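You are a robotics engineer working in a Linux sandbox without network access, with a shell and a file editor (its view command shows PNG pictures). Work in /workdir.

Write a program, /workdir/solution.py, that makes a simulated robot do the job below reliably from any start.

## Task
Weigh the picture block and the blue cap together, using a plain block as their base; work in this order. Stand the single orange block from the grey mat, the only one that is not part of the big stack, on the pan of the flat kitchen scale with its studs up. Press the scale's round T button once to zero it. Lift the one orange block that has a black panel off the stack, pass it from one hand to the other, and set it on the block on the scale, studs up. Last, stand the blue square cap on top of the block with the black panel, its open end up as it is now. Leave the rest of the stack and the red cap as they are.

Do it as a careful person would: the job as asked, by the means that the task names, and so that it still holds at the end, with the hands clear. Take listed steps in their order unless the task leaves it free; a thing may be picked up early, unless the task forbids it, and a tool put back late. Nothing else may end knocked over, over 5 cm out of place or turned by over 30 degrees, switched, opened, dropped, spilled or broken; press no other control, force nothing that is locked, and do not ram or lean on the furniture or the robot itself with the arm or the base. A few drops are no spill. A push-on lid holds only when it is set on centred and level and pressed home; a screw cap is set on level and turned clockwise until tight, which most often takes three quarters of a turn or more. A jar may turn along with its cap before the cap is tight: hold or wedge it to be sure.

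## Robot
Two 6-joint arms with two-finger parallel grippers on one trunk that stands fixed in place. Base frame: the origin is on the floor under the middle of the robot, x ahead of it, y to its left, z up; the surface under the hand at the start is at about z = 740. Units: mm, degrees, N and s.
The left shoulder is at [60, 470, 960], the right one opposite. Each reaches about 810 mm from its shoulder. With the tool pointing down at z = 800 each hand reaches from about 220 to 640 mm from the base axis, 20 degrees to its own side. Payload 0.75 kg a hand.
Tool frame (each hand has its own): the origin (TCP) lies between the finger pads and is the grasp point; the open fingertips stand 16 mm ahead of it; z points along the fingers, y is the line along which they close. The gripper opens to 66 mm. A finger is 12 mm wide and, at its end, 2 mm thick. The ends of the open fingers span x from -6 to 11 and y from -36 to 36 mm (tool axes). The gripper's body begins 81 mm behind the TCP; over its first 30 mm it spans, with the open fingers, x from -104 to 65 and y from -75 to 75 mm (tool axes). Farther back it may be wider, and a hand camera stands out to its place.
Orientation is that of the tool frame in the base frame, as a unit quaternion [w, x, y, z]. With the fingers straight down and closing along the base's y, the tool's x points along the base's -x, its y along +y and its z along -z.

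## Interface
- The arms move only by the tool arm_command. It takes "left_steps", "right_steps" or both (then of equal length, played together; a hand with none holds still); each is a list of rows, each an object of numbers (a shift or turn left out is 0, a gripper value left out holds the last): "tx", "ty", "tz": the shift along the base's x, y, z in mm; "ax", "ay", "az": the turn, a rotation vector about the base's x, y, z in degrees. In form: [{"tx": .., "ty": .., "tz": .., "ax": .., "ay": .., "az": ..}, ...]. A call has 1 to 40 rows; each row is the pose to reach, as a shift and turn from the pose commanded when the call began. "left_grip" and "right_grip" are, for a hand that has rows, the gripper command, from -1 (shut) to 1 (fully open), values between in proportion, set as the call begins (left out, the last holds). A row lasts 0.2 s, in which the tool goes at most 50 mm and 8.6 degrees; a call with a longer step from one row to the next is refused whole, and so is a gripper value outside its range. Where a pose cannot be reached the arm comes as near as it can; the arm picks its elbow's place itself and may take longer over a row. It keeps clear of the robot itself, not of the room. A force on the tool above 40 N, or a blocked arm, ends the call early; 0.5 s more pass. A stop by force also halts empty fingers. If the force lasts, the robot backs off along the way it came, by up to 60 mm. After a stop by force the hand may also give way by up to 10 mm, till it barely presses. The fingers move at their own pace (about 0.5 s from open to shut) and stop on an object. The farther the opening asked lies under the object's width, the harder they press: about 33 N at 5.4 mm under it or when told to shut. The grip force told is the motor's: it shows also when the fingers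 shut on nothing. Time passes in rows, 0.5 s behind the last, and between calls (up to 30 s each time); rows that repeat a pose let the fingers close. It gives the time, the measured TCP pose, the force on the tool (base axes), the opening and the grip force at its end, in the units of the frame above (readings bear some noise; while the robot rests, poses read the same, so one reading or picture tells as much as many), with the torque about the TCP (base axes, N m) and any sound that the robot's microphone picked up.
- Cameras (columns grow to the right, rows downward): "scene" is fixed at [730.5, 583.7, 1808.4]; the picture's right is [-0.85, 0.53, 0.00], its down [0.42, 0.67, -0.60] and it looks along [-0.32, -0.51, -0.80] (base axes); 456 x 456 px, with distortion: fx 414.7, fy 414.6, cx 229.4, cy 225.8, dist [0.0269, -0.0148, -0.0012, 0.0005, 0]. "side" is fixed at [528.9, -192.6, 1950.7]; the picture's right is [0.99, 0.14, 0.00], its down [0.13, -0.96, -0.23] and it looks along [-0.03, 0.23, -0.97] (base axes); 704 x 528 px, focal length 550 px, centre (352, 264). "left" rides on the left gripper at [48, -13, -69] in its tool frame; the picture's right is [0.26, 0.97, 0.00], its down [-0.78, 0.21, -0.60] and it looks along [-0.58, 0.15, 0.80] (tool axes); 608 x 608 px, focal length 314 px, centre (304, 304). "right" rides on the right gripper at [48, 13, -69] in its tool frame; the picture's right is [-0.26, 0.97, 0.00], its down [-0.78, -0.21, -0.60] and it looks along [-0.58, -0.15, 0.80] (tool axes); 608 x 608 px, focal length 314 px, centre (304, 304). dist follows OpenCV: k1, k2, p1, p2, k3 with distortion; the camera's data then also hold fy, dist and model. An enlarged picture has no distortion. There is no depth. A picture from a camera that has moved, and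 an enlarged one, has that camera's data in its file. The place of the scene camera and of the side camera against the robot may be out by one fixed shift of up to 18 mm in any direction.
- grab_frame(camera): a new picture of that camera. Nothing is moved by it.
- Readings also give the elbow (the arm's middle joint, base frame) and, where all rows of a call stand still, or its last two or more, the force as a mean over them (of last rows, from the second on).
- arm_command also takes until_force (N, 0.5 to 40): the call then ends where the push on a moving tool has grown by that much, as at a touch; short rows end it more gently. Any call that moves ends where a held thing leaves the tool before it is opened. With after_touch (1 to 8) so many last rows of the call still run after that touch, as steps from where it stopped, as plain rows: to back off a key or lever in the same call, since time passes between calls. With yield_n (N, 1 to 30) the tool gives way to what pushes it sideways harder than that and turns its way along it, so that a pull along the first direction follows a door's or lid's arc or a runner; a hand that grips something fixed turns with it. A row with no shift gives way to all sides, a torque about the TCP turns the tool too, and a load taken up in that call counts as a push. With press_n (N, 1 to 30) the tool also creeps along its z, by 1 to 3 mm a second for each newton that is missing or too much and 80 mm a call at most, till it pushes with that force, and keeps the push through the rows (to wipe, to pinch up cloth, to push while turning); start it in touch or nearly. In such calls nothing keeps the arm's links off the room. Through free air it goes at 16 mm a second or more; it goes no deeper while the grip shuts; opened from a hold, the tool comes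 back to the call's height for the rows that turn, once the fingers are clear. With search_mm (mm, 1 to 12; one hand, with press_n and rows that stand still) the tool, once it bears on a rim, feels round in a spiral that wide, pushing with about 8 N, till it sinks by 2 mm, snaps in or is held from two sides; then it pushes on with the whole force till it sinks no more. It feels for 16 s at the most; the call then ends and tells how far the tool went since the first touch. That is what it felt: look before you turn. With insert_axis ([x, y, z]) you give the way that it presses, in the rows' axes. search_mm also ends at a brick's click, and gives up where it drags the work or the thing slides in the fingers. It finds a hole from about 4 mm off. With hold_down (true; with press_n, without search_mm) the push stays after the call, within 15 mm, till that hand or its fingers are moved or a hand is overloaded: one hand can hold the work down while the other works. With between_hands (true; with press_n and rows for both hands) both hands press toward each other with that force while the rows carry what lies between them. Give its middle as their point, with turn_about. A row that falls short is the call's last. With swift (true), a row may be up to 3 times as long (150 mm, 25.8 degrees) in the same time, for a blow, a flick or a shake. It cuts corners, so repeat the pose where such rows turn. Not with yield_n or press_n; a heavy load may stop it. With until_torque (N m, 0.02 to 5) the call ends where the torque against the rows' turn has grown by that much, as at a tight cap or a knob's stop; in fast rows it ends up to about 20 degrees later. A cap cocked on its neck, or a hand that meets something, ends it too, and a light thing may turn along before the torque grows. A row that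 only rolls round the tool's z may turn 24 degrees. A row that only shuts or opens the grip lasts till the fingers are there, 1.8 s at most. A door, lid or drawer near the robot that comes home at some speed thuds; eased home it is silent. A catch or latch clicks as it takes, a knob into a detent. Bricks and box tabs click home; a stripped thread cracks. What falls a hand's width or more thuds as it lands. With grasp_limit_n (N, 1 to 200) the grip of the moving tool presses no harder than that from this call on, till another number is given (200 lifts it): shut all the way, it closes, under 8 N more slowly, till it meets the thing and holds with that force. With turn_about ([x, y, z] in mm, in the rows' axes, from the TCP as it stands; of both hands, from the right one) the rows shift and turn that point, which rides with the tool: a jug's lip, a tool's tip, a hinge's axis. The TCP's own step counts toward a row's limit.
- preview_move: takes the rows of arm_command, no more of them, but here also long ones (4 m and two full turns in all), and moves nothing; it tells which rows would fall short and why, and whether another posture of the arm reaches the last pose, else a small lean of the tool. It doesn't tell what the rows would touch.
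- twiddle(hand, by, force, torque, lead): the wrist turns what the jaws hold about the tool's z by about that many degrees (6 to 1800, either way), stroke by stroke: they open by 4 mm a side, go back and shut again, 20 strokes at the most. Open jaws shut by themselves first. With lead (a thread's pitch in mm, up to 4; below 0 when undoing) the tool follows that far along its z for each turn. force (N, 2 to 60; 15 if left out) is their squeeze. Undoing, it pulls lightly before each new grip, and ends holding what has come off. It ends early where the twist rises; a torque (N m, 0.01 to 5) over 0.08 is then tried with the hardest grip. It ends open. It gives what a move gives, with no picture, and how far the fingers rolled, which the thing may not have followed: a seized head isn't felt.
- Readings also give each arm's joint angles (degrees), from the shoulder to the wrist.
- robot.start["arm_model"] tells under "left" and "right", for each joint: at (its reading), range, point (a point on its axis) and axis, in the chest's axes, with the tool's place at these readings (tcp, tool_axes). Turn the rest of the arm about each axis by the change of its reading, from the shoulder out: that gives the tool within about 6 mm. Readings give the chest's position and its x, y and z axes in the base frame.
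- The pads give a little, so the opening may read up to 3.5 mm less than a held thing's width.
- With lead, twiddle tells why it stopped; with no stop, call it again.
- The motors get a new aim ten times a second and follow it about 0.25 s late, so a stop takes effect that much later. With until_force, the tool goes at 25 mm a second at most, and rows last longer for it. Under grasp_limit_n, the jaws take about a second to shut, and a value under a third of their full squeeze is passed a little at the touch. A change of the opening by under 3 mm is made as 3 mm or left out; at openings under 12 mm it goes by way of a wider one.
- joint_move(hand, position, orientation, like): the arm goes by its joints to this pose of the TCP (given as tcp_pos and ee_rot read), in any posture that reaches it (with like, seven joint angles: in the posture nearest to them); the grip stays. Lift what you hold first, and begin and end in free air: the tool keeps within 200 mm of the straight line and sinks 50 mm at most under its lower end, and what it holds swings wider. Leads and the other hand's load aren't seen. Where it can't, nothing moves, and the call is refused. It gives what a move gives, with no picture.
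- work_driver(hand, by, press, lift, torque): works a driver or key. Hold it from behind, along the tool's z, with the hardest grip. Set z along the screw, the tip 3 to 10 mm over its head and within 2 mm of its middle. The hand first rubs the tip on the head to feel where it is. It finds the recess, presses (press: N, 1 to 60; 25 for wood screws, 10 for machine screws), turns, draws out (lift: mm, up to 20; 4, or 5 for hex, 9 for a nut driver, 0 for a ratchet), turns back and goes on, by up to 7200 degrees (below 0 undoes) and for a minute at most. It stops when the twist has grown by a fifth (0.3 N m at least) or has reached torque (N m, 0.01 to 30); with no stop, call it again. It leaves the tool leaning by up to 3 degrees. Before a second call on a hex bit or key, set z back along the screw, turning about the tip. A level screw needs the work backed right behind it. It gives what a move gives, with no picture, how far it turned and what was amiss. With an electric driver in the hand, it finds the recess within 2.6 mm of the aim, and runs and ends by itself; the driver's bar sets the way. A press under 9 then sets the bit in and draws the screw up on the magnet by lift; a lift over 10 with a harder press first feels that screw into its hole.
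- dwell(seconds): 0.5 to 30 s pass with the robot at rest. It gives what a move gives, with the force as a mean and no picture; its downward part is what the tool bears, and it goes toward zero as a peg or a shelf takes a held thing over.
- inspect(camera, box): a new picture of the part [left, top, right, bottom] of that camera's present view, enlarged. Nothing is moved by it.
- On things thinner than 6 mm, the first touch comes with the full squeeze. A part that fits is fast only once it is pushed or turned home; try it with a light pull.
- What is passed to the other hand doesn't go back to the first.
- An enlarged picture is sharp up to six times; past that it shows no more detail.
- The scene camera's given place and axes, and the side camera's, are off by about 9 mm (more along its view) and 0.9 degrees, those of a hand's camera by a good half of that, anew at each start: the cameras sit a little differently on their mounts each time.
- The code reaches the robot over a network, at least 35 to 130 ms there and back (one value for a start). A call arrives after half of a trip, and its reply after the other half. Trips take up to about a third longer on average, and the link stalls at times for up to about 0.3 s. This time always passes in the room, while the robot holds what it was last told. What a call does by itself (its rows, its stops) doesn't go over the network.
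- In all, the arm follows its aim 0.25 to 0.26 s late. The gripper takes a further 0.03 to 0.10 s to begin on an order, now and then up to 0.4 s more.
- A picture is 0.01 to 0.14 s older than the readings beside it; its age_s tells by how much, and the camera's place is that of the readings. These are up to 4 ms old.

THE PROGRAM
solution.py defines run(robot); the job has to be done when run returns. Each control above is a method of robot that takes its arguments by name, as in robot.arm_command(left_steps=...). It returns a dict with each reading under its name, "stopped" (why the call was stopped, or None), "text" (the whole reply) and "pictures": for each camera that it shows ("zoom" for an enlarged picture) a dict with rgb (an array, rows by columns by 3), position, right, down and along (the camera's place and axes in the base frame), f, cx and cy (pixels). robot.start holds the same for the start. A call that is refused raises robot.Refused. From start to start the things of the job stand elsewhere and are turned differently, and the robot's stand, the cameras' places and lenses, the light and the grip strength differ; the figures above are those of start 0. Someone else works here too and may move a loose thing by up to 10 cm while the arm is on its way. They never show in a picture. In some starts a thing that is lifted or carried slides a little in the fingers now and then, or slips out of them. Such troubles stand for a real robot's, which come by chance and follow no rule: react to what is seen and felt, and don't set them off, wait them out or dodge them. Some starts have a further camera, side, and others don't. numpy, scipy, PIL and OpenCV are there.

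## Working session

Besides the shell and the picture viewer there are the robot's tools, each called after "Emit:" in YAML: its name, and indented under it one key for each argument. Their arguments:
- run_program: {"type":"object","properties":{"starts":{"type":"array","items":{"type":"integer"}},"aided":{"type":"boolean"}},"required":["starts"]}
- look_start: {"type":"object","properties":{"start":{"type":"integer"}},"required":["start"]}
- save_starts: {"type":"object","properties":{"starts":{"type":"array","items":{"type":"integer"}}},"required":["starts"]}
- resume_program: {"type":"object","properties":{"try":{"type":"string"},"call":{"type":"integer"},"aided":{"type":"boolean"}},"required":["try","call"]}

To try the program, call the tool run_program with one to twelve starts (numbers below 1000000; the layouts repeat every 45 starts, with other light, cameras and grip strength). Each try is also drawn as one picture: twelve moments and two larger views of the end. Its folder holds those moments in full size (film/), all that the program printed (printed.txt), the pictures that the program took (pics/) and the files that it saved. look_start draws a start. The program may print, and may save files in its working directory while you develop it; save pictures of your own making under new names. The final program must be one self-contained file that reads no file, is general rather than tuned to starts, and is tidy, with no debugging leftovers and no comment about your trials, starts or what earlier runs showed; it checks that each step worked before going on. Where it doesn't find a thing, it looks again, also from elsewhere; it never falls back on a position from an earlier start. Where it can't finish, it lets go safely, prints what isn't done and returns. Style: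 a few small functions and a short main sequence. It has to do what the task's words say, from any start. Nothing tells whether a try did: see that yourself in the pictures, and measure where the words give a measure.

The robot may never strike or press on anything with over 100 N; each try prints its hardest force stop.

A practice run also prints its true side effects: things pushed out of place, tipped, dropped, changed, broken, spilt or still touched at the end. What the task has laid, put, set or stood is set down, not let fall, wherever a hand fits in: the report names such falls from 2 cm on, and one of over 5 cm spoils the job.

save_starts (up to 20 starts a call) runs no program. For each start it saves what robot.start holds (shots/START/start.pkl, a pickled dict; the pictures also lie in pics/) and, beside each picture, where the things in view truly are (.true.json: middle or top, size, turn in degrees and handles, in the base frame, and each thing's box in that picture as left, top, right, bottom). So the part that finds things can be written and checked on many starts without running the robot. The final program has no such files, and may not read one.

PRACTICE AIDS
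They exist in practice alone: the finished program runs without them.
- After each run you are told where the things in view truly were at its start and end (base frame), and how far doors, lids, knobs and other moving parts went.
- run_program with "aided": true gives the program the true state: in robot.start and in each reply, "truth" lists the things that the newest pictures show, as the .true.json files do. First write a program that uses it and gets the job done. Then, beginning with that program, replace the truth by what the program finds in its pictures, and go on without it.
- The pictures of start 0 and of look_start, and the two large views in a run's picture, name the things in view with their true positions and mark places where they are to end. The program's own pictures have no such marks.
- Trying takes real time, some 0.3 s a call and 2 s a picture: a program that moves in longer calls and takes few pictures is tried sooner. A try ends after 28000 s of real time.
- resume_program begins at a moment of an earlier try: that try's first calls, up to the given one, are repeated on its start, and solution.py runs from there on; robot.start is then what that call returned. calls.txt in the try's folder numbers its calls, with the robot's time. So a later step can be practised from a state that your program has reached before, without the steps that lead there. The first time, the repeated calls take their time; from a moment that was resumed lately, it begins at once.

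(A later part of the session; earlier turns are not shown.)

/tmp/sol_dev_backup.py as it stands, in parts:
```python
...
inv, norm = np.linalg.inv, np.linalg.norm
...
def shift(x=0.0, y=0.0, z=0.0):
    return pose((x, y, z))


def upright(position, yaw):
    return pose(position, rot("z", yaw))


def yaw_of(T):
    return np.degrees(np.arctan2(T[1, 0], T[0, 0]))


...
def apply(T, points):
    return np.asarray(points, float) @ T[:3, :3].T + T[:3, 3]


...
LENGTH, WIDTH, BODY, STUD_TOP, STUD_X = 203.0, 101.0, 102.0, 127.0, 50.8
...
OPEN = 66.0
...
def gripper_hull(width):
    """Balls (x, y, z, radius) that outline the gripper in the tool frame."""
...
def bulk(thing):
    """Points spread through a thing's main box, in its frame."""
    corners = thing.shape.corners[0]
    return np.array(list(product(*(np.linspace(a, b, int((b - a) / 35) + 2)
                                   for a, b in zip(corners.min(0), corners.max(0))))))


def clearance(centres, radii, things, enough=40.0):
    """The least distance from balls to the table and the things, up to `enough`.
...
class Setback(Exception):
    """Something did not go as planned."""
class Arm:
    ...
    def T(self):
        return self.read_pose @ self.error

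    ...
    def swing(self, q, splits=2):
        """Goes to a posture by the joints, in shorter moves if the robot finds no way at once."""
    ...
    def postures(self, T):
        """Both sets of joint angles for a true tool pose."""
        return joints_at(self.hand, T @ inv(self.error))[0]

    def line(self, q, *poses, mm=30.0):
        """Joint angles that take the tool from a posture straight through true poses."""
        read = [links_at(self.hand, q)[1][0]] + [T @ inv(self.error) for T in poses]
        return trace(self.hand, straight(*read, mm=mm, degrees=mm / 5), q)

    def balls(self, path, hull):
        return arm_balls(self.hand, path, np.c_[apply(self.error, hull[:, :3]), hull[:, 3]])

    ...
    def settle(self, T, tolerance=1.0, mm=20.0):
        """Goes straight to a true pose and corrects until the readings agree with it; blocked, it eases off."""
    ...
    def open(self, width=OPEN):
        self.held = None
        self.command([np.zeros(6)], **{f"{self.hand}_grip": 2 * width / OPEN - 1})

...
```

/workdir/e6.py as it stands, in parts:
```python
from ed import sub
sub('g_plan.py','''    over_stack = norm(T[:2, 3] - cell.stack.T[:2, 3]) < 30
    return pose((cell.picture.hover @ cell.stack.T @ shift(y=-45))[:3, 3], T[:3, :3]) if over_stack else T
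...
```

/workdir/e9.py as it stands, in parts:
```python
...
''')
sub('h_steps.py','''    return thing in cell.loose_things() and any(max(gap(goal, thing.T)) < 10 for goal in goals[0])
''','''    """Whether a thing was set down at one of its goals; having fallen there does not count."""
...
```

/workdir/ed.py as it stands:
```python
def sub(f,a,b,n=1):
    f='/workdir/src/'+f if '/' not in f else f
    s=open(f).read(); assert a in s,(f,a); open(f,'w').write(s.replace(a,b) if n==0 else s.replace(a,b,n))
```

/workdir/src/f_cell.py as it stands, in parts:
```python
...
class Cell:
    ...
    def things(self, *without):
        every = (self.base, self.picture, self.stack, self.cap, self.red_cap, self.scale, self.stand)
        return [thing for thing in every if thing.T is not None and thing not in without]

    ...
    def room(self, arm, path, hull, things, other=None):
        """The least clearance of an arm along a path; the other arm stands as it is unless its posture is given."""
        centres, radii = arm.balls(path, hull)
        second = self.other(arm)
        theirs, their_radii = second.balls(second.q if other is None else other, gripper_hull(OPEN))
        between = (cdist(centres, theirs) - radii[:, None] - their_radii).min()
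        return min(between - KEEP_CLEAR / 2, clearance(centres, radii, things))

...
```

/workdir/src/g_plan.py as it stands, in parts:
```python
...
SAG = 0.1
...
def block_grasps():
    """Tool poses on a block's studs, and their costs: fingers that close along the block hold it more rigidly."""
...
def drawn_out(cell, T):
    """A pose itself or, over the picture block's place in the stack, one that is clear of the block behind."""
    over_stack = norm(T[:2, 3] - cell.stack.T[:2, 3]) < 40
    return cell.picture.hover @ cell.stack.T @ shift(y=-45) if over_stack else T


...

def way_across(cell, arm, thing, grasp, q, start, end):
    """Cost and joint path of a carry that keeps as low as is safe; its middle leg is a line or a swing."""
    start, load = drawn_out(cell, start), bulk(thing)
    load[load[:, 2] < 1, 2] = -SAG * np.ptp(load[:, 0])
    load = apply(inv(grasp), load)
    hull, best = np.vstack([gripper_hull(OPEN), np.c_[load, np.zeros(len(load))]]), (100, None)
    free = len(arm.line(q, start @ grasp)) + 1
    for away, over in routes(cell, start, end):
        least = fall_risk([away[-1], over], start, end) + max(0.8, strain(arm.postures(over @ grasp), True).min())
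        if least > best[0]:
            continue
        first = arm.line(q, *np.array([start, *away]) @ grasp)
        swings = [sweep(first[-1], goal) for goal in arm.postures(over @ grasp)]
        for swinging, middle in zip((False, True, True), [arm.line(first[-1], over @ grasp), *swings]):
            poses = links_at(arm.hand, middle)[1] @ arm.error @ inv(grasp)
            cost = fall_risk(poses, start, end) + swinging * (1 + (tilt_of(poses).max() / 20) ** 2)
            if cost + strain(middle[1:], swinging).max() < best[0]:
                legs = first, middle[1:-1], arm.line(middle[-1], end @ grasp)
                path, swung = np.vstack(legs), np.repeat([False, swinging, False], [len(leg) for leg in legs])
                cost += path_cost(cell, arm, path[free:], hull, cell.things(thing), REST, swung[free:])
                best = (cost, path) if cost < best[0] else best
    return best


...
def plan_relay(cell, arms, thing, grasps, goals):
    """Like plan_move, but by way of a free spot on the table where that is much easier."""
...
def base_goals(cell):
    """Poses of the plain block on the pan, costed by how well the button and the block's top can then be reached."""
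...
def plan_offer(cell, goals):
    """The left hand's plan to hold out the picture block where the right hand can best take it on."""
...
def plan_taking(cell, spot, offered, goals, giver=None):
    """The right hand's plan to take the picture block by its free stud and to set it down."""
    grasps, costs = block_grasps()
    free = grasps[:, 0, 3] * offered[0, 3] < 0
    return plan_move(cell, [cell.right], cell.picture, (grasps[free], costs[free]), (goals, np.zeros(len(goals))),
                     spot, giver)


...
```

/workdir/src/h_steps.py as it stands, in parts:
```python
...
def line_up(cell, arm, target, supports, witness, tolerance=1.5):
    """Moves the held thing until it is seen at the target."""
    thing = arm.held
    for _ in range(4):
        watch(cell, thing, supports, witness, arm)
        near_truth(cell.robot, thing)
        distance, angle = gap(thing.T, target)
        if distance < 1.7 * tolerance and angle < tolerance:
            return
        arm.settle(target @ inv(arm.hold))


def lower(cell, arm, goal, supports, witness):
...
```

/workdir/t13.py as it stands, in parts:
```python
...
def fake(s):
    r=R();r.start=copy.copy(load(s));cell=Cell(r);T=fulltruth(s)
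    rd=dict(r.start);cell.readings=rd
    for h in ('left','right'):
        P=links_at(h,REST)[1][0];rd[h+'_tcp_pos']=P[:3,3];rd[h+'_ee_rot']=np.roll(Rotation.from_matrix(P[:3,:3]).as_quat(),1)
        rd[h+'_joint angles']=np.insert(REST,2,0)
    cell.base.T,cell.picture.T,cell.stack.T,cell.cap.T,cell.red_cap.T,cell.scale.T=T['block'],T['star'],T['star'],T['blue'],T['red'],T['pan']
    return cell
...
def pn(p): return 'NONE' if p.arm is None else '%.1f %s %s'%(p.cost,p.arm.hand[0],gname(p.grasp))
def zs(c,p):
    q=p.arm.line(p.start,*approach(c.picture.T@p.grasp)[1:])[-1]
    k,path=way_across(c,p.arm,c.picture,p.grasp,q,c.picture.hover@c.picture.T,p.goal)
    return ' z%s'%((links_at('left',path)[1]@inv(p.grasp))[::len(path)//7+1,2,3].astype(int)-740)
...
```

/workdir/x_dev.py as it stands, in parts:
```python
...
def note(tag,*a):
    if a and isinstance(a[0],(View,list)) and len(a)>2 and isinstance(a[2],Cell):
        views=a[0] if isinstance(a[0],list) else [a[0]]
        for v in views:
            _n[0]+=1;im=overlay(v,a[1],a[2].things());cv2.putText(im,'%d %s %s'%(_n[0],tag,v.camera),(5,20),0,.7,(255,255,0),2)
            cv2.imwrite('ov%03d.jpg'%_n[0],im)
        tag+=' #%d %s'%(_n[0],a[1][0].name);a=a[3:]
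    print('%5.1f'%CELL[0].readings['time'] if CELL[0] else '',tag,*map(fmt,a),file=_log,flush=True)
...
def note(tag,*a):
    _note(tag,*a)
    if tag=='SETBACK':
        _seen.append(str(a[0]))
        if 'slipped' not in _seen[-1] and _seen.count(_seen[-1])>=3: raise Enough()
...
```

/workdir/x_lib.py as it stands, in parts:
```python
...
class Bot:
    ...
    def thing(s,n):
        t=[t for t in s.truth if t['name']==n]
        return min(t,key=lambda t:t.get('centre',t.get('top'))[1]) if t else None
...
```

```bash
cd /workdir && cat src/f_cell.py; cat t39.py; cat t32.py
```

```text
# ---------------------------------------------------------------- the work cell and looking at it

def aimed(position, heading, lean, roll=0.0):
    """A tool pose that leans from straight down toward a heading."""
    return pose(position, rot("ZYZ", [heading, 180 - lean, roll]))


REST = np.array([0, -50, 100, 0, 110, 0.0])
LOOKOUTS = [("left", aimed((270, 150, 1230), 0, 10)), ("right", aimed((280, -290, 1230), 0, 12)),
            ("right", aimed((340, -190, 1230), 52, 55)), ("left", aimed((330, 330, 1200), -50, 12)),
            ("right", aimed((420, -430, 1180), 40, 15)), ("right", aimed((250, -150, 1200), -10, 0))]
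KEEP_CLEAR = 30.0
WHOLE_TABLE = ((180, -630), (900, 630))


class Cell:
    """The robot and what is known about the things around it."""

    def __init__(self, robot):
        self.robot, self.readings, self.clicks, self.tried, self.new_holds = robot, robot.start, 0, [], 0
        self.surveyed = self.zeroed = self.passed = False
        self.left, self.right = Arm(self, "left"), Arm(self, "right")
        self.corrections = {name: np.eye(4) for name in ("side", "scene") if name in robot.start["pictures"]}
        self.base = Thing("plain block", add_block(Shape(ORANGE)), hover=55)
        self.picture = Thing("picture block", picture_block_shape(), hover=70)
        self.cap = Thing("blue cap", cap_shape(BLUE), hover=45)
        self.stack, self.red_cap = Thing("stack", stack_shape()), Thing("red cap", cap_shape(RED))
        self.scale, self.stand = Thing("scale", scale_shape()), Thing("stand", stand_shape(), np.eye(4), KEEP_CLEAR)

    def things(self, *without):
        every = (self.base, self.picture, self.stack, self.cap, self.red_cap, self.scale, self.stand)
        return [thing for thing in every if thing.T is not None and thing not in without]

    def missing(self):
        return [thing for thing in (self.picture, self.base, self.scale, self.cap, self.red_cap) if thing.T is None]

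    def loose_things(self):
        return self.things(self.stand, self.stack, self.left.held, self.right.held)

    def other(self, arm):
        return self.right if arm is self.left else self.left

    def fixed_view(self, name, point=None, radius=190.0):
        """A picture from a fixed camera, enlarged around a point if one is given; None if it isn't in sight."""
        if point is None:
            view = View(self.robot.grab_frame(camera=name)["pictures"][name], name)
        else:
            whole = View(self.robot.start["pictures"][name], name)
            pixel, depth = whole.project(apply(inv(self.corrections[name]), point))
            if not whole.sees(pixel):
                return None
            half = np.minimum(radius * whole.f / depth, whole.size.min() / 2 - 1)
            pixel = pixel.clip(half, whole.size - half)
            box = [int(edge) for edge in (*(pixel - half), *(pixel + half))]
            view = View(self.robot.inspect(camera=name, box=box)["pictures"]["zoom"], name)
        view.T = self.corrections[name] @ view.T
        self.left.hide_from(view)
        self.right.hide_from(view)
        return view

    def room(self, arm, path, hull, things, other=None):
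        """The least clearance of an arm along a path; the other arm stands as it is unless its posture is given."""
        centres, radii = arm.balls(path, hull)
        second = self.other(arm)
        theirs, their_radii = second.balls(second.q if other is None else other, gripper_hull(OPEN))
        between = (cdist(centres, theirs) - radii[:, None] - their_radii).min()
        return min(between - KEEP_CLEAR / 2, clearance(centres, radii, things))

    def travel(self, arm, goal):
        """Takes an empty hand to a posture, by way of raised ones where things are in the way."""
        start, hull, things = arm.q, gripper_hull(arm.width), self.things()
        leave, arrive = (np.r_[q[0], -15, 70, q[3:]] for q in (start, goal))
        routes = [(start, *vias, goal) for vias in ([], [arrive], [leave], [leave, arrive])]
        enough = min(self.room(arm, [start, goal], hull, things) - 3, 35)
        rooms = [min(self.room(arm, sweep(*route), hull, things), enough) for route in routes]
        note("travel", arm.hand, rooms, enough)
        if max(rooms) < min(enough, 5) and goal is not REST:
            raise Setback(f"the {arm.hand} arm has no free way")
        for q in sweep(*routes[np.argmax(rooms)], degrees=60)[1:]:
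            try:
                arm.swing(q)
            except self.robot.Refused:
                arm.follow(sweep(arm.q, q))
        arm.error = np.eye(4)

    def park(self, arm):
        if np.abs(arm.q - REST).max() > 10 and not arm.held:
            self.travel(arm, REST)


def register(view, things):
    """Turns a view so that the known things lie where it shows them."""
    turns = []
    for thing in things:
        score, T = search([thing], view, around(thing, 90), thing.T[2, 3], [yaw_of(thing.T)])
        if score > 0.55:
            sight = thing.middle - view.T[:3, 3]
            turns.append(np.cross(unit(sight + T[:3, 3] - thing.T[:3, 3]), unit(sight)))
    if turns:
        view.T = stepped(view.T, np.r_[0, 0, 0, np.degrees(np.median(turns, 0))])


def around(thing, distance):
    return thing.T[:2, 3] - distance, thing.T[:2, 3] + distance


def places(cell, thing):
    """Where a thing may stand: regions, levels and yaws."""
    nearly_square = np.arange(-20, 21, 4)
    if thing is cell.scale:
        return [(((180, -360), (630, 450)), TABLE, nearly_square)]
    if thing is cell.picture and cell.stack.T is None:
        return [(((540, 60), (900, 600)), STACK_FOOT, nearly_square)]
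    yaws = {cell.base: np.arange(0, 180, 6), cell.picture: np.arange(0, 360, 6)}.get(thing, np.arange(0, 90, 9))
    supports = {cell.base: [(cell.scale, SCALE_HEIGHT)], cell.cap: [(cell.picture, STUD_TOP)],
                cell.picture: [(cell.stack, 0), (cell.stack, 25), (cell.base, BODY), (cell.base, STUD_TOP)]}
    return [(WHOLE_TABLE, TABLE, yaws)] + [(around(support, 90), support.T[2, 3] + height, yaws)
                                           for support, height in supports.get(thing, []) if cell.surveyed
                                           and support.T is not None]


def room_at(cell, thing, T, *supports):
    """The clearance around the sides of a thing at a pose."""
    return clearance(apply(T, np.maximum(bulk(thing), (-np.inf, -np.inf, 40))), 0, cell.things(thing, *supports))


def locate(cell, things, views, slack, guesses, reach, enough=0.75, anchors=()):
    """Fits from the best guess at the first pose in `slack`; returns the share of each outline that is met."""
    results, given = [], {item: item.T for item in slack}
    for span, guess in product((reach, 2 * reach), guesses):
        for item, T in (given | {next(iter(slack)): guess}).items():
            item.T = T
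        shares = [share * (count > 20) for share, count in fit(things, views, slack, cell.things(), span, anchors)]
        score = shares[0] + 0.3 * sum(shares[1:2]) - 0.03 * bool(results)
        results.append((score, shares, {item: item.T for item in slack}))
        _, shares, poses = max(results, key=lambda result: result[0])
        if shares[0] > (enough if len(results) < len(guesses) else 0.75):
            break
    for item, T in poses.items():
        item.T = T
    note("locate", things[0], [r[1][0] for r in results])
    return shares


def confirm(cell, thing, views, guesses):
    """Looks for a thing near some poses; its place is unknown if it is at none of them, or inside the stack."""
    seen = guesses and locate(cell, [thing], views, {thing: RESTING}, guesses, 12, 0.85)[0] > 0.6 + thing.doubt
    if not seen or room_at(cell, thing, thing.T, *cell.loose_things()) < -12:
        thing.T = None


def recheck(cell, thing, views):
    """Keeps a thing's pose if the views show it there, else looks where it has lately been."""
    known = thing.T
    confirm(cell, thing, views, [] if thing.doubt else [known] + thing.haunts[:-3:-1])
    note("recheck", thing, thing.T is not None and step_between(known, thing.T))
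    if thing.T is None:
        thing.haunts.append(known)
    elif max(gap(known, thing.T)) < 5:
        thing.T = known


def find(cell, thing, view):
    """Searches a view for a thing; at first the picture block is sought together with its stack."""
    group = [thing, cell.stack] if thing is cell.picture and cell.stack.T is None else [thing]
    finds = {}
    for region, level, yaws in places(cell, thing):
        score, T = search(group, view, region, level, yaws)
        if score > 0.62 and room_at(cell, thing, T, *group) > -20:
            finds[score] = shift(z=level - T[2, 3]) @ T
    if cell.surveyed:
        confirm(cell, thing, [view], [finds[score] for score in sorted(finds)[::-1]] + thing.haunts[:-4:-1])
    elif finds:
        for member in group:
            member.T = finds[max(finds)]


def find_missing(cell, view):
    for thing in cell.missing():
        find(cell, thing, view)


def look_out(cell, arm, T):
    """Searches from a lookout of a hand; returns the view, and its pose as it was given."""
    cell.travel(arm, trace(arm.hand, [T], REST)[0])
    view = arm.view()
    given = view.T
    register(view, cell.loose_things())
    fit(cell.loose_things(), [view], {view: HAND_CAMERA}, cell.things(), 12)
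    find_missing(cell, view)
    cell.park(arm)
    return view, given


def fit_map(cell, sought, given):
    """Fits newly found things and the views to one another; the first fit also corrects the fixed cameras."""
    views, found = list(given), [thing for thing in sought if thing.T is not None]
    if not found:
        return
    fixed = [] if cell.surveyed else [view for view in views if view.camera not in SHOULDER]
    slack = dict.fromkeys(found, RESTING * (5, 5, 1, 1, 1, 1)) | dict.fromkeys(fixed, FIXED_CAMERA)
    slack |= {view: HAND_CAMERA for view in views if view.camera in SHOULDER}
    for reach in (35, 12):
        shares = fit(cell.loose_things(), views, slack, cell.things(), reach, given)
        if not cell.surveyed:
            cell.stack.T = cell.picture.T
    note("map", views, cell.loose_things(), cell, shares, [t.T[:3, 3] for t in cell.loose_things()])
    for thing, (share, _) in zip(cell.loose_things(), shares):
        if thing in found and share < 0.55:
            thing.T = None
    for view in fixed:
        cell.corrections[view.camera] = view.T @ inv(given[view]) @ cell.corrections[view.camera]


def survey(cell):
    """Checks the known things and finds the others, with the fixed cameras and from as many lookouts as it takes."""
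    views = [cell.fixed_view(name) for name in cell.corrections]
    given = {view: view.T for view in views}
    for thing in cell.loose_things():
        recheck(cell, thing, views)
    sought = cell.missing()
    for view in views:
        if not cell.surveyed:
            register(view, cell.loose_things())
        find_missing(cell, view)
    if cell.surveyed:
        fit_map(cell, sought, given)
    for number, (hand, T) in enumerate(LOOKOUTS):
        arm = getattr(cell, hand)
        if (cell.missing() or number < 2 and not cell.surveyed) and not arm.held:
            given.update([look_out(cell, arm, T)])
    fit_map(cell, sought, given)
    needed = [thing.name for thing in cell.missing() if thing is not cell.red_cap]
    if needed:
        for thing in cell.things(cell.stand) if not cell.surveyed else ():
            thing.T = None
        cell.corrections = dict(reversed(cell.corrections.items()))
        raise Setback("not found standing: " + ", ".join(needed))
    cell.surveyed = True


def sight(cell, arm, things, reach=25.0):
    """Measures the hand's true pose against things that its camera sees; returns the view."""
    view = arm.view()
    guesses = [view.T @ pose(rotation=rot("xy", turn)) for turn in ((0, 0), (4, 0), (-4, 0), (0, 4), (0, -4))]
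    guesses += [view.T @ shift(z=depth) for depth in (-15, 15)]
    share = locate(cell, things, [view], {view: HAND_CAMERA}, guesses, reach, 0.97, {view: view.T})[0]
    distance, angle = gap(guesses[0], view.T)
    note("sight", view, things, cell, share, 99, step_between(guesses[0], view.T))
    if share < 0.55 + things[0].doubt or distance > 40 or angle > 15:
        things[0].doubt = min(2 * things[0].doubt, 0.2)
        raise Setback(f"the {things[0].name} is not where it was")
    arm.place_by(view)
    if things[0] is cell.scale and cell.base.T[2, 3] > 750: note("ink", shows_weight(cell, view))
    return view


def shows_weight(cell, view):
    """Whether writing is in plain sight at both ends of the scale's display; "0 g" takes up only its middle."""
    ends = [list(product(range(-8, 9), end * np.arange(17, 27), [0])) for end in (-1, 1)]
    points = apply(cell.scale.T @ shift(*DISPLAY), ends)
    pixels = view.project(points)[0]
    light = sample(view.rgb, pixels).max(-1)
    ink = np.mean(light < 0.6 * np.percentile(light, 75, axis=1, keepdims=True), 1)
    hidden = ray_entries(cell.base, view.T[:3, 3], np.vstack(points) + (6, 0, 0)).min() < 1
    note("inks", view.sees(pixels).all(), hidden, list(ink))
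    return view.sees(pixels).all() and not hidden and ink.min() > 0.05


def watch(cell, thing, supports, witness=None, holder=None):
    """Measures a thing against its supports with the fixed cameras and a free hand's camera."""
    point = np.mean([each.middle for each in [thing, *supports[:1]]], 0)
    views = [view for view in (cell.fixed_view(name, point) for name in cell.corrections) if view]
    slack = {view: FIXED_CAMERA / 3 for view in views if supports}
    if witness:
        views.append(witness.view())
        slack[views[-1]] = HAND_CAMERA
    before, guesses = thing.T, [thing.T]
    if holder:
        guesses += [holder.T @ pose(rotation=rot("y", sag)) @ holder.hold for sag in (12, -12, 24, -24)]
    spread = LOOSE * (1 if len(views) > 1 else 0.4) if holder else RESTING
    shares = locate(cell, [thing] + supports, views, {thing: spread} | slack, guesses, 30)
    if supports and shares[1] < 0.7:
        shares[1] = fit(supports[:1], views, {supports[0]: RESTING / 8}, cell.things(), 6)[0][0]
        note("refit", supports[0], shares[1], supports[0].T[:3, 3])
    note("watch", views, [thing] + supports, cell, shares, step_between(before, thing.T), tilt_of(thing.T))
    for each, share in zip([thing] + supports[:1], shares):
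        if share < 0.45:
            thing.T = before
            raise Setback(f"the {each.name} is not seen where it should be")
    if witness:
        witness.place_by(views[-1])
    if holder:
        holder.hold = inv(holder.T) @ thing.T
from t13 import *
c=fake(13)
def setq(c,h,q):
    rd=c.readings;P=links_at(h,q)[1][0];rd[h+'_tcp_pos']=P[:3,3];rd[h+'_ee_rot']=np.roll(Rotation.from_matrix(P[:3,:3]).as_quat(),1)
    rd[h+'_joint angles']=np.insert(np.array(q)*getattr(c,h).signs,2,0)
c.base.T=upright((413,185,759),92);c.cap.T=upright((393.3,-23.2,740),70)
a=c.left
for q in ([49.5,53.4,60.0,90.0,23.5,82.3],[49.0,50.4,68.4,127.0,31.3,47.8],[49.2,50.5,69.3,133.5,34.2,42.9]):
    q=np.array(q)*a.signs;setq(c,'left',q)
    print(a.T[:3,3],np.degrees(np.arccos(-a.T[2,2])),c.room(a,q,gripper_hull(53.),c.things(c.picture)))
from t13 import *
def q3(arm,tool): return min(joints_at(arm.hand,shift(z=u)@tool)[0,0,2] for u in (0,50))
if __name__=='__main__':
  for s in map(int,sys.argv[1:]):
    c=fake(s);t0=time.time();o='%2d'%s
    p=plan_relay(c,[c.left,c.right],c.base,block_grasps(),base_goals(c));o+=' base '+pn(p)+' q%d>%d'%(q3(p.arm,c.base.T@p.grasp),q3(p.arm,p.goal@p.grasp))
    if p.sequel: o+=' via '+pn(p.sequel);p=p.sequel;o+=' q%d'%q3(p.arm,p.goal@p.grasp)
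    c.base.T=p.goal;o+=' %s %d'%(np.round(apply(inv(c.scale.T),p.goal[:3,3])-PAN)[:2].astype(int),yaw_of(p.goal)%180)
    p=plan_press(c);o+=' | press '+pn(p)+' q%d'%q3(p.arm,c.scale.T@p.grasp)
    G=c.base.T@shift(z=BODY);GG=np.array([G,G@upright((0,0,0),180)]);p=plan_offer(c,GG);o+=' | pass '+pn(p)
    if p.arm:
        t=plan_taking(c,p.goal,p.grasp,GG)
        o+=' q%d>%d '%(q3(p.arm,c.picture.T@p.grasp),q3(p.arm,p.goal@p.grasp))+pn(t)+' q%d>%d'%(q3(t.arm,p.goal@t.grasp),q3(t.arm,t.goal@t.grasp))
    c.picture.T=G
    goals=columns((G@upright((0,0,STUD_TOP),y),0) for y in range(0,360,15))
    p=plan_relay(c,[c.left,c.right],c.cap,cap_grasps(),goals);o+=' | cap '+pn(p)+' q%d>%d'%(q3(p.arm,c.cap.T@p.grasp),q3(p.arm,p.goal@p.grasp))+(' via' if p.sequel else '')+' (%.0fs)'%(time.time()-t0)
    print(o,flush=True)
```

```bash
cd /workdir && cp -r src src_bak5 && cat src/b_shapes.py | sed -n 1,136p; cat t13.py; cat mk.sh
```

```text
# ---------------------------------------------------------------- shapes of the things

TABLE = 740.0
LENGTH, WIDTH, BODY, STUD_TOP, STUD_X = 203.0, 101.0, 102.0, 127.0, 50.8
CAP_SIDE, CAP_HEIGHT, CAP_WALL = 86.0, 94.0, 9.0
SCALE_HEIGHT = 18.0
PAN, DISPLAY, BUTTON = (18.0, 0.0, 18.0), (-86.0, 0.0, 18.0), (-86.0, -55.0, 21.0)
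STACK_FOOT, STACK_FROM_EDGE = TABLE + 57.0 + BODY, 540.0
ORANGE, BLUE, RED, GREEN, DARKER, ANY = range(6)


class Shape:
    """Rounded, tapered boxes and flat marks, with sample points along their edges."""

    def __init__(self, colour):
        self.colour = colour
        self.planes, self.corners = np.zeros((0, 6, 4)), np.zeros((0, 8, 3))
        self.edges = np.zeros((0, 16))

    def add_edge(self, a, b, face, other, radius, colour, mark, spacing):
        count = max(2, int(norm(b - a) / spacing))
        points = a + np.outer((np.arange(count) + 0.5) / count, b - a)
        owner = -1 if mark else len(self.planes)
        rest = np.r_[unit(b - a), face, other, radius, colour, mark, owner]
        self.edges = np.vstack([self.edges, np.c_[points, np.tile(rest, (count, 1))]])

    def add_box(self, foot, base, top, height, radius, spacing=5.0):
        """A box from a rectangle `base` around `foot` up to a rectangle `top`."""
        ring = np.array([(1, 1), (-1, 1), (-1, -1), (1, -1)])
        v = np.vstack([np.c_[ring * (np.array(size) / 2 - radius), [z] * 4]
                       for size, z in ((base, radius), (top, height - radius))]) + foot
        faces = [(3, 2, 1, 0), (4, 5, 6, 7)] + [(i, (i + 1) % 4, (i + 1) % 4 + 4, i + 4) for i in range(4)]
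        normals = [unit(np.cross(v[f[1]] - v[f[0]], v[f[2]] - v[f[1]])) for f in faces]
        for i, j in product(range(6), repeat=2):
            shared = sorted(set(faces[i]) & set(faces[j]))
            if i < j and len(shared) == 2 and spacing:
                self.add_edge(*v[shared], normals[i], normals[j], radius, self.colour, False, spacing)
        planes = [np.r_[n, n @ v[f[0]] + 0.8 * radius] for n, f in zip(normals, faces)]
        self.planes = np.concatenate([self.planes, [planes]])
        self.corners = np.concatenate([self.corners, [v + radius * np.sign(v - v.mean(0))]])
        return self

    def add_mark(self, points, facing, colour, spacing=4.0):
        """A line on a face; seen from outside, `colour` lies on its left."""
        points = np.array(points, float)
            self.add_edge(a, b, facing, unit(np.cross(b - a, facing)), 0.0, colour, True, spacing)
        return self


def add_block(shape, x=0.0, y=0.0, z=0.0, spacing=5.0):
    shape.add_box((x, y, z), (LENGTH, WIDTH), (LENGTH, WIDTH), BODY, 3.0, spacing)
    for side in (-1, 1):
        shape.add_box((x + side * STUD_X, y, z + BODY - 5), (57.5, 57.5), (48.5, 48.5), STUD_TOP - BODY + 5, 5.0,
                      spacing * 0.7)
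    return shape


def picture_block_shape():
    """The black panel covers most of the -y face and a strip of the top."""
    near, far, strip, face = -92.5, 79.5, -30.5, -WIDTH / 2
    shape = add_block(Shape(ORANGE))
    x, y, z = shape.edges[:, :3].T
    shape.edges = shape.edges[~((x > near - 3) & (x < far + 3) & (y < face + 5) & (z < BODY))]
    shape.add_mark([(near, face + 3, BODY), (near, strip, BODY), (far, strip, BODY), (far, face + 3, BODY)],
                   (0, 0, 1), ORANGE, 3.0)
    return shape.add_mark([(far, face, BODY - 3), (far, face, 4), (near, face, 4), (near, face, BODY - 3)],
                          (0, -1, 0), ORANGE)


def stack_shape():
    """The blocks around the picture block, in its frame."""
    shape = Shape(ORANGE)
    for row, column, level in product(range(4), range(2), range(2)):
        if not (level == 0 and (column == 1 and row < 2 or row == 0)):
            add_block(shape, column * (LENGTH + 2), row * (WIDTH + 2), -level * BODY, 10.0)
    return shape.add_box((102, 660, -160), (410, 600), (410, 600), 390, 0, 0)


def stand_shape():
    """The robot's own stand: its plate, the arms' feet and the mast."""
    shape = Shape(ANY).add_box((-70, 0, TABLE), (470, 1240), (470, 1240), 62, 0, 0)
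    for foot, side, height in (((60, 470), 130, 230), ((60, -470), 130, 230), ((-237, 0), 90, 1200)):
        shape.add_box((*foot, TABLE), (side, side), (side, side), height, 0, 0)
    return shape


def cap_shape(colour):
    return Shape(colour).add_box((0, 0, 0), (CAP_SIDE,) * 2, (CAP_SIDE,) * 2, CAP_HEIGHT, 2.5, 4.0)


def scale_shape():
    shape = Shape(ANY).add_box((0, 0, 0), (200, 150), (200, 150), SCALE_HEIGHT - 3, 1.0, 0)
    rim = [(sx * 88 + 20 * np.cos(a), sy * 64 + 20 * np.sin(a), SCALE_HEIGHT - 1)
           for k, (sx, sy) in enumerate([(1, 1), (-1, 1), (-1, -1), (1, -1)])
           for a in np.radians(90 * k + np.array([0, 30, 60, 90]))]
    window = [np.add(DISPLAY, (x, y, 0)) for x, y in [(12, 30), (-12, 30), (-12, -30), (12, -30), (12, 30)]]
    disc = [np.add(BUTTON, (9 * np.cos(a), 9 * np.sin(a), -1.5)) for a in np.linspace(0, 2 * np.pi, 17)]
    shape.add_mark(rim + rim[:1], (0, 0, 1), ANY, 8.0)
    return shape.add_mark(window, (0, 0, 1), GREEN, 3.0).add_mark(disc, (0, 0, 1), DARKER)


def finger_lines(width):
    """The outline of the two fingers as their camera sees it, in the tool frame."""
    line = np.array([(18.6, 22.0, -30), (9.26, 1.6, 16), (8.9, 0.05, 16), (-0.4, 0, 16), (-16.8, 4.4, -30)])
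    line[:, 1] += width / 2
    return line, line[::-1] * (1, -1, 1)


def finger_shape(width, mount):
    """The fingers' outline in the frame of a camera on this mount."""
    shape = Shape(ANY)
    for line in finger_lines(width):
        line = apply(inv(mount), line)
        for a, b in zip(line, line[1:]):
            if norm(b - a) > 3:
                shape.add_mark([a, b], -unit(a + b), ANY, 2.0 if norm(b - a) > 20 else 1.0)
    return shape


class Thing:
    """A shape at a pose, if that is known. The arms keep `margin` farther from it.

    Carried, it hovers `hover` above its places. Its haunts are where it stood or was being taken.
    After a slip or a miss it is in doubt: it is then sought everywhere and has to be seen more clearly."""

    def __init__(self, name, shape, T=None, margin=0.0, hover=0.0):
        self.name, self.shape, self.T, self.margin, self.hover = name, shape, T, margin, shift(z=hover)
        self.haunts, self.doubt = [], 0.0

    @property
    def middle(self):
        return apply(self.T, self.shape.corners[0].mean(0))



from dev import *
import time,copy
def note(*a): pass
class R: pass
def fake(s):
    r=R();r.start=copy.copy(load(s));cell=Cell(r);T=fulltruth(s)
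    rd=dict(r.start);cell.readings=rd
    for h in ('left','right'):
        P=links_at(h,REST)[1][0];rd[h+'_tcp_pos']=P[:3,3];rd[h+'_ee_rot']=np.roll(Rotation.from_matrix(P[:3,:3]).as_quat(),1)
        rd[h+'_joint angles']=np.insert(REST,2,0)
    cell.base.T,cell.picture.T,cell.stack.T,cell.cap.T,cell.red_cap.T,cell.scale.T=T['block'],T['star'],T['star'],T['blue'],T['red'],T['pan']
    return cell
def gname(g):
    lean=np.degrees(np.arccos(-g[2,2]));return '%s%d%s'%('s' if abs(g[0,1])>.5 else 'a',round(lean),'u' if g[2,0]>.01 else 'd' if g[2,0]<-.01 else '')
def pn(p): return 'NONE' if p.arm is None else '%.1f %s %s'%(p.cost,p.arm.hand[0],gname(p.grasp))
def zs(c,p):
    q=p.arm.line(p.start,*approach(c.picture.T@p.grasp)[1:])[-1]
    k,path=way_across(c,p.arm,c.picture,p.grasp,q,c.picture.hover@c.picture.T,p.goal)
    return ' z%s'%((links_at('left',path)[1]@inv(p.grasp))[::len(path)//7+1,2,3].astype(int)-740)
if __name__=='__main__':
  for s in range(int(sys.argv[1]),int(sys.argv[2])):
    c=fake(s);t0=time.time();o='%2d'%s
    p=plan_relay(c,[c.left,c.right],c.base,block_grasps(),base_goals(c));o+=' base '+pn(p)
    if p.sequel: o+=' via %s %d '%(p.goal[:2,3],yaw_of(p.goal))+pn(p.sequel);p=p.sequel
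    c.base.T=p.goal;o+=' %s %d (%.0fs)'%(np.round(apply(inv(c.scale.T),p.goal[:3,3])-PAN)[:2].astype(int),yaw_of(p.goal)%180,time.time()-t0)
    p=plan_press(c);o+=' | press '+pn(p);t0=time.time()
    G=c.base.T@shift(z=BODY);GG=np.array([G,G@upright((0,0,0),180)]);p=plan_offer(c,GG);o+=' | pass '+pn(p)
    if p.arm: o+=zs(c,p)+' %s %d '%(p.goal[:3,3].astype(int),yaw_of(p.goal))+pn(plan_taking(c,p.goal,p.grasp,GG))+' (%.0fs)'%(time.time()-t0)
    c.picture.T=G;t0=time.time()
    goals=columns((G@upright((0,0,STUD_TOP),y),0) for y in range(0,360,15))
    p=plan_relay(c,[c.left,c.right],c.cap,cap_grasps(),goals);o+=' | cap '+pn(p)+(' via' if p.sequel else '')+' (%.0fs)'%(time.time()-t0)
    print(o,flush=True)
#!/bin/bash
cat src/*.py "$@" > solution.py; python3 -c "import solution"
```

```bash
cd /workdir && sed -n 1,60p src/c_vision.py; cat src/a_geom.py; cat fin.py
```

```text
# ---------------------------------------------------------------- pictures and model fitting

RESTING = np.array([40, 40, 1.0, 0.1, 0.1, 15])
LOOSE = np.array([25, 25, 25, 12, 12, 12.0])
FIXED_CAMERA = np.array([7, 7, 9, 0.6, 0.6, 0.6])
HAND_CAMERA = np.array([8, 8, 8, 3, 3, 3.0])


def ramp(x, low, high):
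    return np.clip((x - low) / (high - low), 0, 1)


def membership(rgb, colour):
    """How surely pixels have one of the things' colours, from 0 to 1."""
    r, g, b = np.moveaxis(rgb, -1, 0)
    if colour == GREEN:
        return ramp(g - (r + b) / 2, -5, 20)
    if colour == BLUE:
        return ramp((b - 0.75 * g - 0.25 * r) / (b + 25), 0.13, 0.29)
    hue, saturation = (g - b) / np.maximum(r - b, 1), (r - b) / (r + 20)
    if colour == RED:
        return ramp(saturation, 0.25, 0.45) * ramp(-hue, -0.25, -0.15)
    glare = ramp(r, 175, 230)
    return ramp(saturation + 0.33 * glare, 0.5, 0.66) * ramp(hue, 0.15, 0.27) * ramp(r, 45, 75)


class View:
    """An undistorted picture with its camera's pose."""

    def __init__(self, picture, camera):
        rgb = np.ascontiguousarray(picture["rgb"])
        self.camera, self.f = camera, picture["f"]
        self.centre = np.array([picture["cx"], picture["cy"]]) - 0.5
        if picture.get("dist") is not None:
            K = np.array([[self.f, 0, self.centre[0]], [0, self.f, self.centre[1]], [0, 0, 1]])
            given = K * [[1, 1, 1], [1, picture.get("fy", self.f) / self.f, 1], [1, 1, 1]]
            maps = cv2.initUndistortRectifyMap(given, np.array(picture["dist"], float), None, K, rgb.shape[1::-1],
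                                               cv2.CV_32FC1)
            rgb = cv2.remap(rgb, *maps, cv2.INTER_CUBIC, borderMode=cv2.BORDER_REPLICATE)
        self.rgb = cv2.GaussianBlur(rgb.astype(np.float32), (0, 0), 0.8)
        self.size = np.array(rgb.shape[1::-1])
        axes = np.array([picture["right"], picture["down"], picture["along"]], float).T
        self.T = pose(picture["position"], Rotation.from_matrix(axes).as_matrix())
        self.free = np.ones(rgb.shape[:2], np.float32)

    def project(self, points):
        local = apply(inv(self.T), points)
        return self.f * local[..., :2] / np.maximum(local[..., 2:], 1.0) + self.centre, local[..., 2]

    def sees(self, pixels, margin=2):
        inside = np.all((pixels > margin) & (pixels < self.size - 1 - margin), axis=-1)
        return inside & (sample(self.free, pixels) > 0.5)

    def hide(self, centres, radii):
        """Leaves out the part of the picture that a convex body, spanned by balls, covers."""
        pixels, depth = self.project(centres)
        circle = rot("z", np.arange(0, 360, 30)[:, None])[:, :2, 0]
        rims = (pixels[:, None] + (radii * self.f / depth)[:, None, None] * circle)[depth > 10]
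        if len(rims):
            cv2.fillConvexPoly(self.free, cv2.convexHull(np.rint(rims.reshape(-1, 2)).astype(np.int32)), 0)
"""Weigh the picture block and the blue cap on a plain block that stands on the scale.

The things are found by fitting their shapes to the edges in the pictures. The blocks are wider than the
gripper opens and are held by a stud; the cap is held by a wall. Before each step the program looks at the
whole scene, and it always works on the first step that is not seen to be done.

Units are mm and degrees; poses are 4 x 4 matrices in the robot's base frame.
A thing's frame has its origin in the middle of its foot, z up and x along its length.
"""
from collections import namedtuple
from contextlib import suppress
from functools import cache, partial
from itertools import dropwhile, product

import cv2
import numpy as np
from scipy.spatial.distance import cdist
from scipy.spatial.transform import Rotation

# ---------------------------------------------------------------- geometry

inv, norm = np.linalg.inv, np.linalg.norm


def rot(axes, angles):
    return Rotation.from_euler(axes, angles, degrees=True).as_matrix()


def pose(position=(0, 0, 0), rotation=np.eye(3)):
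    T = np.eye(4)
    T[:3, :3], T[:3, 3] = rotation, position
    return T


def shift(x=0.0, y=0.0, z=0.0):
    return pose((x, y, z))


def upright(position, yaw):
    return pose(position, rot("z", yaw))


def yaw_of(T):
    return np.degrees(np.arctan2(T[1, 0], T[0, 0]))


def tilt_of(T):
    return np.degrees(np.arccos(np.clip(T[..., 2, 2], -1, 1)))


def apply(T, points):
    return np.asarray(points, float) @ T[:3, :3].T + T[:3, 3]


def unit(v):
    return v / np.maximum(norm(v, axis=-1, keepdims=True), 1e-9)


def step_between(A, B):
    """Shift and rotation vector, in base axes, that take pose A to pose B."""
    turn = Rotation.from_matrix(B[:3, :3] @ A[:3, :3].T).as_rotvec(degrees=True)
    return np.r_[B[:3, 3] - A[:3, 3], turn]


def stepped(A, step):
    return pose(A[:3, 3] + step[:3], Rotation.from_rotvec(step[3:], degrees=True).as_matrix() @ A[:3, :3])


def gap(A, B):
    """Distance and angle between two poses."""
    step = step_between(A, B)
    return norm(step[:3]), norm(step[3:])


import glob,re,ast,sys
s=''.join(open(f).read().rstrip('\n')+'\n\n\n' for f in sorted(glob.glob('/workdir/src/*.py')))
L=[l for l in s.split('\n') if not re.search(r'\b(note|near_truth)\(|CELL\[0\]',l)]
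s=re.sub(r'\n{4,}','\n\n\n','\n'.join(L)).rstrip('\n')+'\n'
open('/workdir/solution.py','w').write(s)
t=ast.parse(s)
for i,l in enumerate(s.split('\n'),1):
    if len(l)>120: print('long',i,len(l),l.strip()[:60])
used=[n.id for n in ast.walk(t) if isinstance(n,ast.Name) and isinstance(n.ctx,ast.Load)]+[n.attr for n in ast.walk(t) if isinstance(n,ast.Attribute) and isinstance(n.ctx,ast.Load)]
for n in ast.walk(t):
    if isinstance(n,(ast.FunctionDef,ast.ClassDef)) and n.name not in used and n.name not in('run','__init__'): print('unused def',n.name)
    if isinstance(n,(ast.Import,ast.ImportFrom)):
        for a in n.names:
            if (a.asname or a.name) not in used: print('unused import',a.name)
    if isinstance(n,ast.Attribute) and isinstance(n.ctx,ast.Store) and n.attr not in used: print('unused attr',n.attr)
    if isinstance(n,ast.FunctionDef):
        loads={m.id for m in ast.walk(n) if isinstance(m,ast.Name) and isinstance(m.ctx,ast.Load)}
        for v in {m.id for m in ast.walk(n) if isinstance(m,ast.Name) and isinstance(m.ctx,ast.Store)}|{a.arg for a in n.args.args}:
            if v not in loads and v!='_': print('unused local',n.name,v)
        if n.end_lineno-n.lineno>27: print('big',n.name,n.end_lineno-n.lineno+1)
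for n in t.body:
    if isinstance(n,ast.Assign):
        for m in ast.walk(n):
            if isinstance(m,ast.Name) and isinstance(m.ctx,ast.Store) and m.id not in used: print('unused const',m.id)
print(len(s.split('\n')),'lines',sum(isinstance(n,ast.FunctionDef) for n in ast.walk(t)),'functions')
```

```bash
cd /workdir && python3 - <<'E'
from ed import sub
sub('g_plan.py','''def way_across(cell, arm, thing, grasp, q, start, end):
    """Cost and joint path of a carry that keeps as low as is safe; its middle leg is a line or a swing."""
    start, load = drawn_out(cell, start), bulk(thing)
    load[load[:, 2] < 1, 2] = -SAG * np.ptp(load[:, 0])
    load = apply(inv(grasp), load)
    hull, best = np.vstack([gripper_hull(OPEN), np.c_[load, np.zeros(len(load))]]), (100, None)
''','''def laden_hull(thing, grasp):
    """Balls that outline a hand and its load, lowered by as much as they may sag."""
    load = bulk(thing)
    hull = np.vstack([gripper_hull(OPEN), np.c_[apply(inv(grasp), load), np.zeros(len(load))]])
    return hull - SAG * np.ptp(load[:, 0]) * np.r_[grasp[2, :3], 0]


def way_across(cell, arm, thing, grasp, q, start, end):
    """Cost and joint path of a carry that keeps as low as is safe; its middle leg is a line or a swing."""
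    start, hull, best = drawn_out(cell, start), laden_hull(thing, grasp), (100, None)
''')
sub('h_steps.py','''            return
        arm.settle(target @ inv(arm.hold))
''','''            return
        tool = target @ inv(arm.hold)
        note("room", cell.room(arm, arm.line(arm.q, tool)[-1], gripper_hull(arm.width), cell.things(thing)))
        if cell.room(arm, arm.line(arm.q, tool)[-1], gripper_hull(arm.width), cell.things(thing)) < 3:
            raise Setback(f"the {arm.hand} hand has no room to level the {thing.name}")
        arm.settle(tool)
''')
E
./mk.sh x_dev.py; cat dev.py | head -20; (python3 t13.py 0 20 > o1.txt 2>&1 &) ; timeout 560 python3 t13.py 20 40 > o2.txt 2>&1; cat o1.txt o2.txt
```

```text
import glob,sys
exec(''.join(open(f).read() for f in sorted(glob.glob('/workdir/src/*.py'))))
from u import load,truth,loadpic
def overlay(view,things,scene=(),k=1):
    im=np.ascontiguousarray(view.rgb[:,:,::-1].clip(0,255).astype(np.uint8))
    im=cv2.resize(im,None,fx=k,fy=k,interpolation=cv2.INTER_CUBIC)
    scene=list(things)+[t for t in scene if t not in things]
    for t in things:
        m=match_edges(t,view,scene,3,False)
        if m is None: continue
        e,n=edge_errors(t,view,m)[:2]
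        px=(view.project(apply(t.T,m[0]))[0]+.5)*k-.5
        for p,ok in zip(px,m[3]&(abs(e)<.8+n)):
            cv2.circle(im,tuple(np.rint(p*16).astype(int)),20,(0,255,0) if ok else (255,0,255),-1,cv2.LINE_AA,4)
    return im
def sheet(ims,cols,w=None,out='/workdir/v/a.png'):
    if w: ims=[cv2.resize(im,(w,int(w*im.shape[0]/im.shape[1])),interpolation=cv2.INTER_AREA) for im in ims]
    H=max(i.shape[0] for i in ims);W=max(i.shape[1] for i in ims)
    o=np.zeros(((len(ims)+cols-1)//cols*H,cols*W,3),np.uint8)
    for k,im in enumerate(ims): o[k//cols*H:k//cols*H+im.shape[0],k%cols*W:k%cols*W+im.shape[1]]=im
 0 base 2.8 r a70u [0 0] 109 (3s) | press 2.2 r a15 | pass 10.1 l a70u z[159 227 216 195 165 130] [540 -30 850] -75 1.8 r s45u (34s) | cap 4.6 r s45u (11s)
 1 base 4.6 r s60u [0 0] 130 (2s) | press 2.6 l a15 | pass 9.3 l a70u z[159 228 138  63  49  47  57] [ 470 -190  805] -75 3.6 r s60u (11s) | cap 5.5 l a45d (6s)
 2 base 3.5 r s60u [0 0] 119 (3s) | press 2.9 l a15u | pass 9.4 l a70u z[159 228 200 164 122  76] [ 470 -190  805] -75 2.6 r s60u (21s) | cap 7.3 r s0 via (74s)
 3 base 2.0 r s15u [18  0] 100 (4s) | press 1.9 r a5u | pass 6.3 l a70u z[159 228  78  61  53  54  65] [ 540 -110  805] -75 1.9 r s30u (7s) | cap 3.8 r s30d (17s)
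 4 base 1.1 r s15d [18  0] 100 (2s) | press 1.8 r a5u | pass 9.3 l a70u z[159 228 223 205 175 136] [ 540 -110  850] -75 1.7 r s30u (34s) | cap 3.4 r s30u (20s)
 5 base 2.9 r s30u [0 0] 119 (4s) | press 2.5 l s15 | pass 10.1 l a70u z[159 229 226 206 169 120] [ 540 -110  850] -75 2.2 r s45u (36s) | cap 8.7 r a0 via (77s)
 6 base 1.7 r s15d [18  0] 100 (5s) | press 1.9 r a5u | pass 6.3 l a70u z[159 228  78  61  53  54  65] [ 540 -110  805] -75 1.8 r s30u (9s) | cap 3.6 r a30u (25s)
 7 base 4.6 r a70u [10  0] 79 (3s) | press 2.7 l a15d | pass 8.6 l a70u z[159 228 139  69  59  57  63] [ 470 -190  805] -75 3.5 r a70u (4s) | cap 4.0 l a30d (14s)
 8 base 2.2 r s30d [10  0] 99 (7s) | press 2.7 r a5u | pass 9.4 l a70u z[159 226 204 171 126  75] [ 540 -110  805] -75 2.0 r s30u (40s) | cap 4.7 r a45u (16s)
20 base 2.9 r s60u [0 0] 109 (5s) | press 2.5 l s15d | pass 10.3 l a70u z[159 229 226 206 169 120] [ 540 -110  850] -75 2.5 r s45u (36s) | cap 7.6 l a45d (49s)
21 base 4.6 r a70d [  0 -13] 119 (3s) | press 3.7 r a15u | pass 9.4 l a70u z[159 225 203 176 148 120] [ 470 -110  850] -75 1.8 r s45u (33s) | cap 7.3 r s45u (49s)
22 base 2.0 r s30d [  0 -13] 119 (7s) | press 3.8 r a15u | pass 6.6 l a70u z[159 228  78  61  53  54  65] [ 540 -110  805] -75 2.1 r s45u (12s) | cap 9.4 r a45u (43s)
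23 base 1.4 r s0 [18  0] 99 (2s) | press 1.8 r a5u | pass 9.3 l a70u z[159 228 223 205 175 136] [ 540 -110  850] -75 1.7 r s30u (34s) | cap 3.5 r a30d (26s)
24 base 3.4 r a70u [0 0] 99 (5s) | press 2.4 l a15d | pass 10.5 l a70u z[159 226 204 171 126  75] [ 540 -110  805] -75 3.0 r s45u (41s) | cap 5.9 l s45u (8s)
25 base 5.8 r s60u via [429.  40.] -90 1.3 l s15d [ 18 -26] 69 (19s) | press 2.6 l s15d | pass 13.1 l a55u z[158 228 103 109 124 107  64] [ 470 -110  805] -75 6.0 r a70u (2s) | cap 3.2 l s15u (20s)
26 base 1.3 r s15u [0 0] 100 (4s) | press 2.3 r a15d | pass 9.3 l a70u z[159 226 204 171 126  75] [ 540 -110  805] -75 1.9 r s30u (41s) | cap 4.5 r s30d (13s)
```

```bash
cd /workdir && pkill -f t13.py; cat > t40.py <<'E'
import sys,glob
SRC=sys.argv[1]
exec(open('/workdir/t13.py').read().split("if __name__")[0])
exec(''.join(open(f).read() for f in sorted(glob.glob('/workdir/%s/*.py'%SRC))))
def note(*a): pass
for s in map(int,sys.argv[2:]):
    c=fake(s);t0=time.time();o='%2d'%s
    p=plan_relay(c,[c.left,c.right],c.base,block_grasps(),base_goals(c))
    if p.sequel: p=p.sequel
    c.base.T=p.goal
    G=c.base.T@shift(z=BODY);GG=np.array([G,G@upright((0,0,0),180)]);p=plan_offer(c,GG);o+=' | pass '+pn(p)
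    if p.arm:
        o+=zs(c,p)+' %s %d '%(p.goal[:3,3].astype(int),yaw_of(p.goal))+pn(plan_taking(c,p.goal,p.grasp,GG))+' (%.0fs)'%(time.time()-t0)
        q=p.arm.postures(p.goal@p.grasp)[0]
        o+=' room %.0f'%clearance(*p.arm.balls(q,gripper_hull(53.)),c.things(c.picture),100)
    o+=' base %s cap %s red %s'%(c.base.T[:2,3].astype(int),c.cap.T[:2,3].astype(int),c.red_cap.T[:2,3].astype(int))
    print(o,flush=True)
E
(python3 t40.py src_bak5 0 4 5 2 8 13 > o1.txt 2>&1 &) ; timeout 560 python3 t40.py src_bak5 20 21 23 24 26 25 > o2.txt 2>&1; sleep 20; cat o1.txt o2.txt
```

```text
 0 | pass 10.1 l a70u z[159 227 216 195 165 130] [540 -30 850] -75 1.8 r s45u (52s) room 75 base [398 -30] cap [ 350 -236] red [390 190]
 4 | pass 9.3 l a70u z[159 228 223 205 175 136] [ 540 -110  850] -75 1.7 r s30u (51s) room 91 base [ 366 -105] cap [ 382 -435] red [340 115]
 5 | pass 10.0 l a70u z[159 229 226 206 169 120] [ 540 -110  850] -75 2.2 r s45u (51s) room 31 base [398  89] cap [ 383 -117] red [390 309]
 2 | pass 9.3 l a70u z[159 228 203 165 128  90  65] [ 540 -110  805] -29 3.4 r s60u (33s) room 26 base [348 149] cap [ 318 -177] red [340 369]
 8 | pass 9.4 l a70u z[159 226 204 171 126  75] [ 540 -110  805] -75 2.0 r s30u (45s) room 60 base [361   0] cap [ 381 -264] red [343 220]
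20 | pass 10.3 l a70u z[159 229 226 206 169 120] [ 540 -110  850] -75 2.5 r s45u (56s) room 37 base [398  95] cap [ 326 -148] red [390 315]
21 | pass 9.1 l a70u z[159 225 203 176 148 120] [ 470 -110  850] -75 1.8 r s45u (48s) room 19 base [348  84] cap [ 292 -230] red [340 317]
23 | pass 9.3 l a70u z[159 228 223 205 175 136] [ 540 -110  850] -75 1.7 r s30u (52s) room 91 base [ 366 -113] cap [ 300 -333] red [340 107]
24 | pass 10.1 l a70u z[159 226 204 171 126  75] [ 540 -110  805] -75 3.0 r s45u (45s) room 14 base [398  88] cap [ 282 -115] red [390 308]
26 | pass 9.3 l a70u z[159 226 204 171 126  75] [ 540 -110  805] -75 1.9 r s30u (43s) room 35 base [398 -43] cap [ 266 -353] red [390 177]
25 | pass 13.1 l a55u z[158 228 103 109 124 107  64] [ 470 -110  805] -75 6.0 r a70u (21s) room 45 base [416 241] cap [257  87] red [390 487]
```

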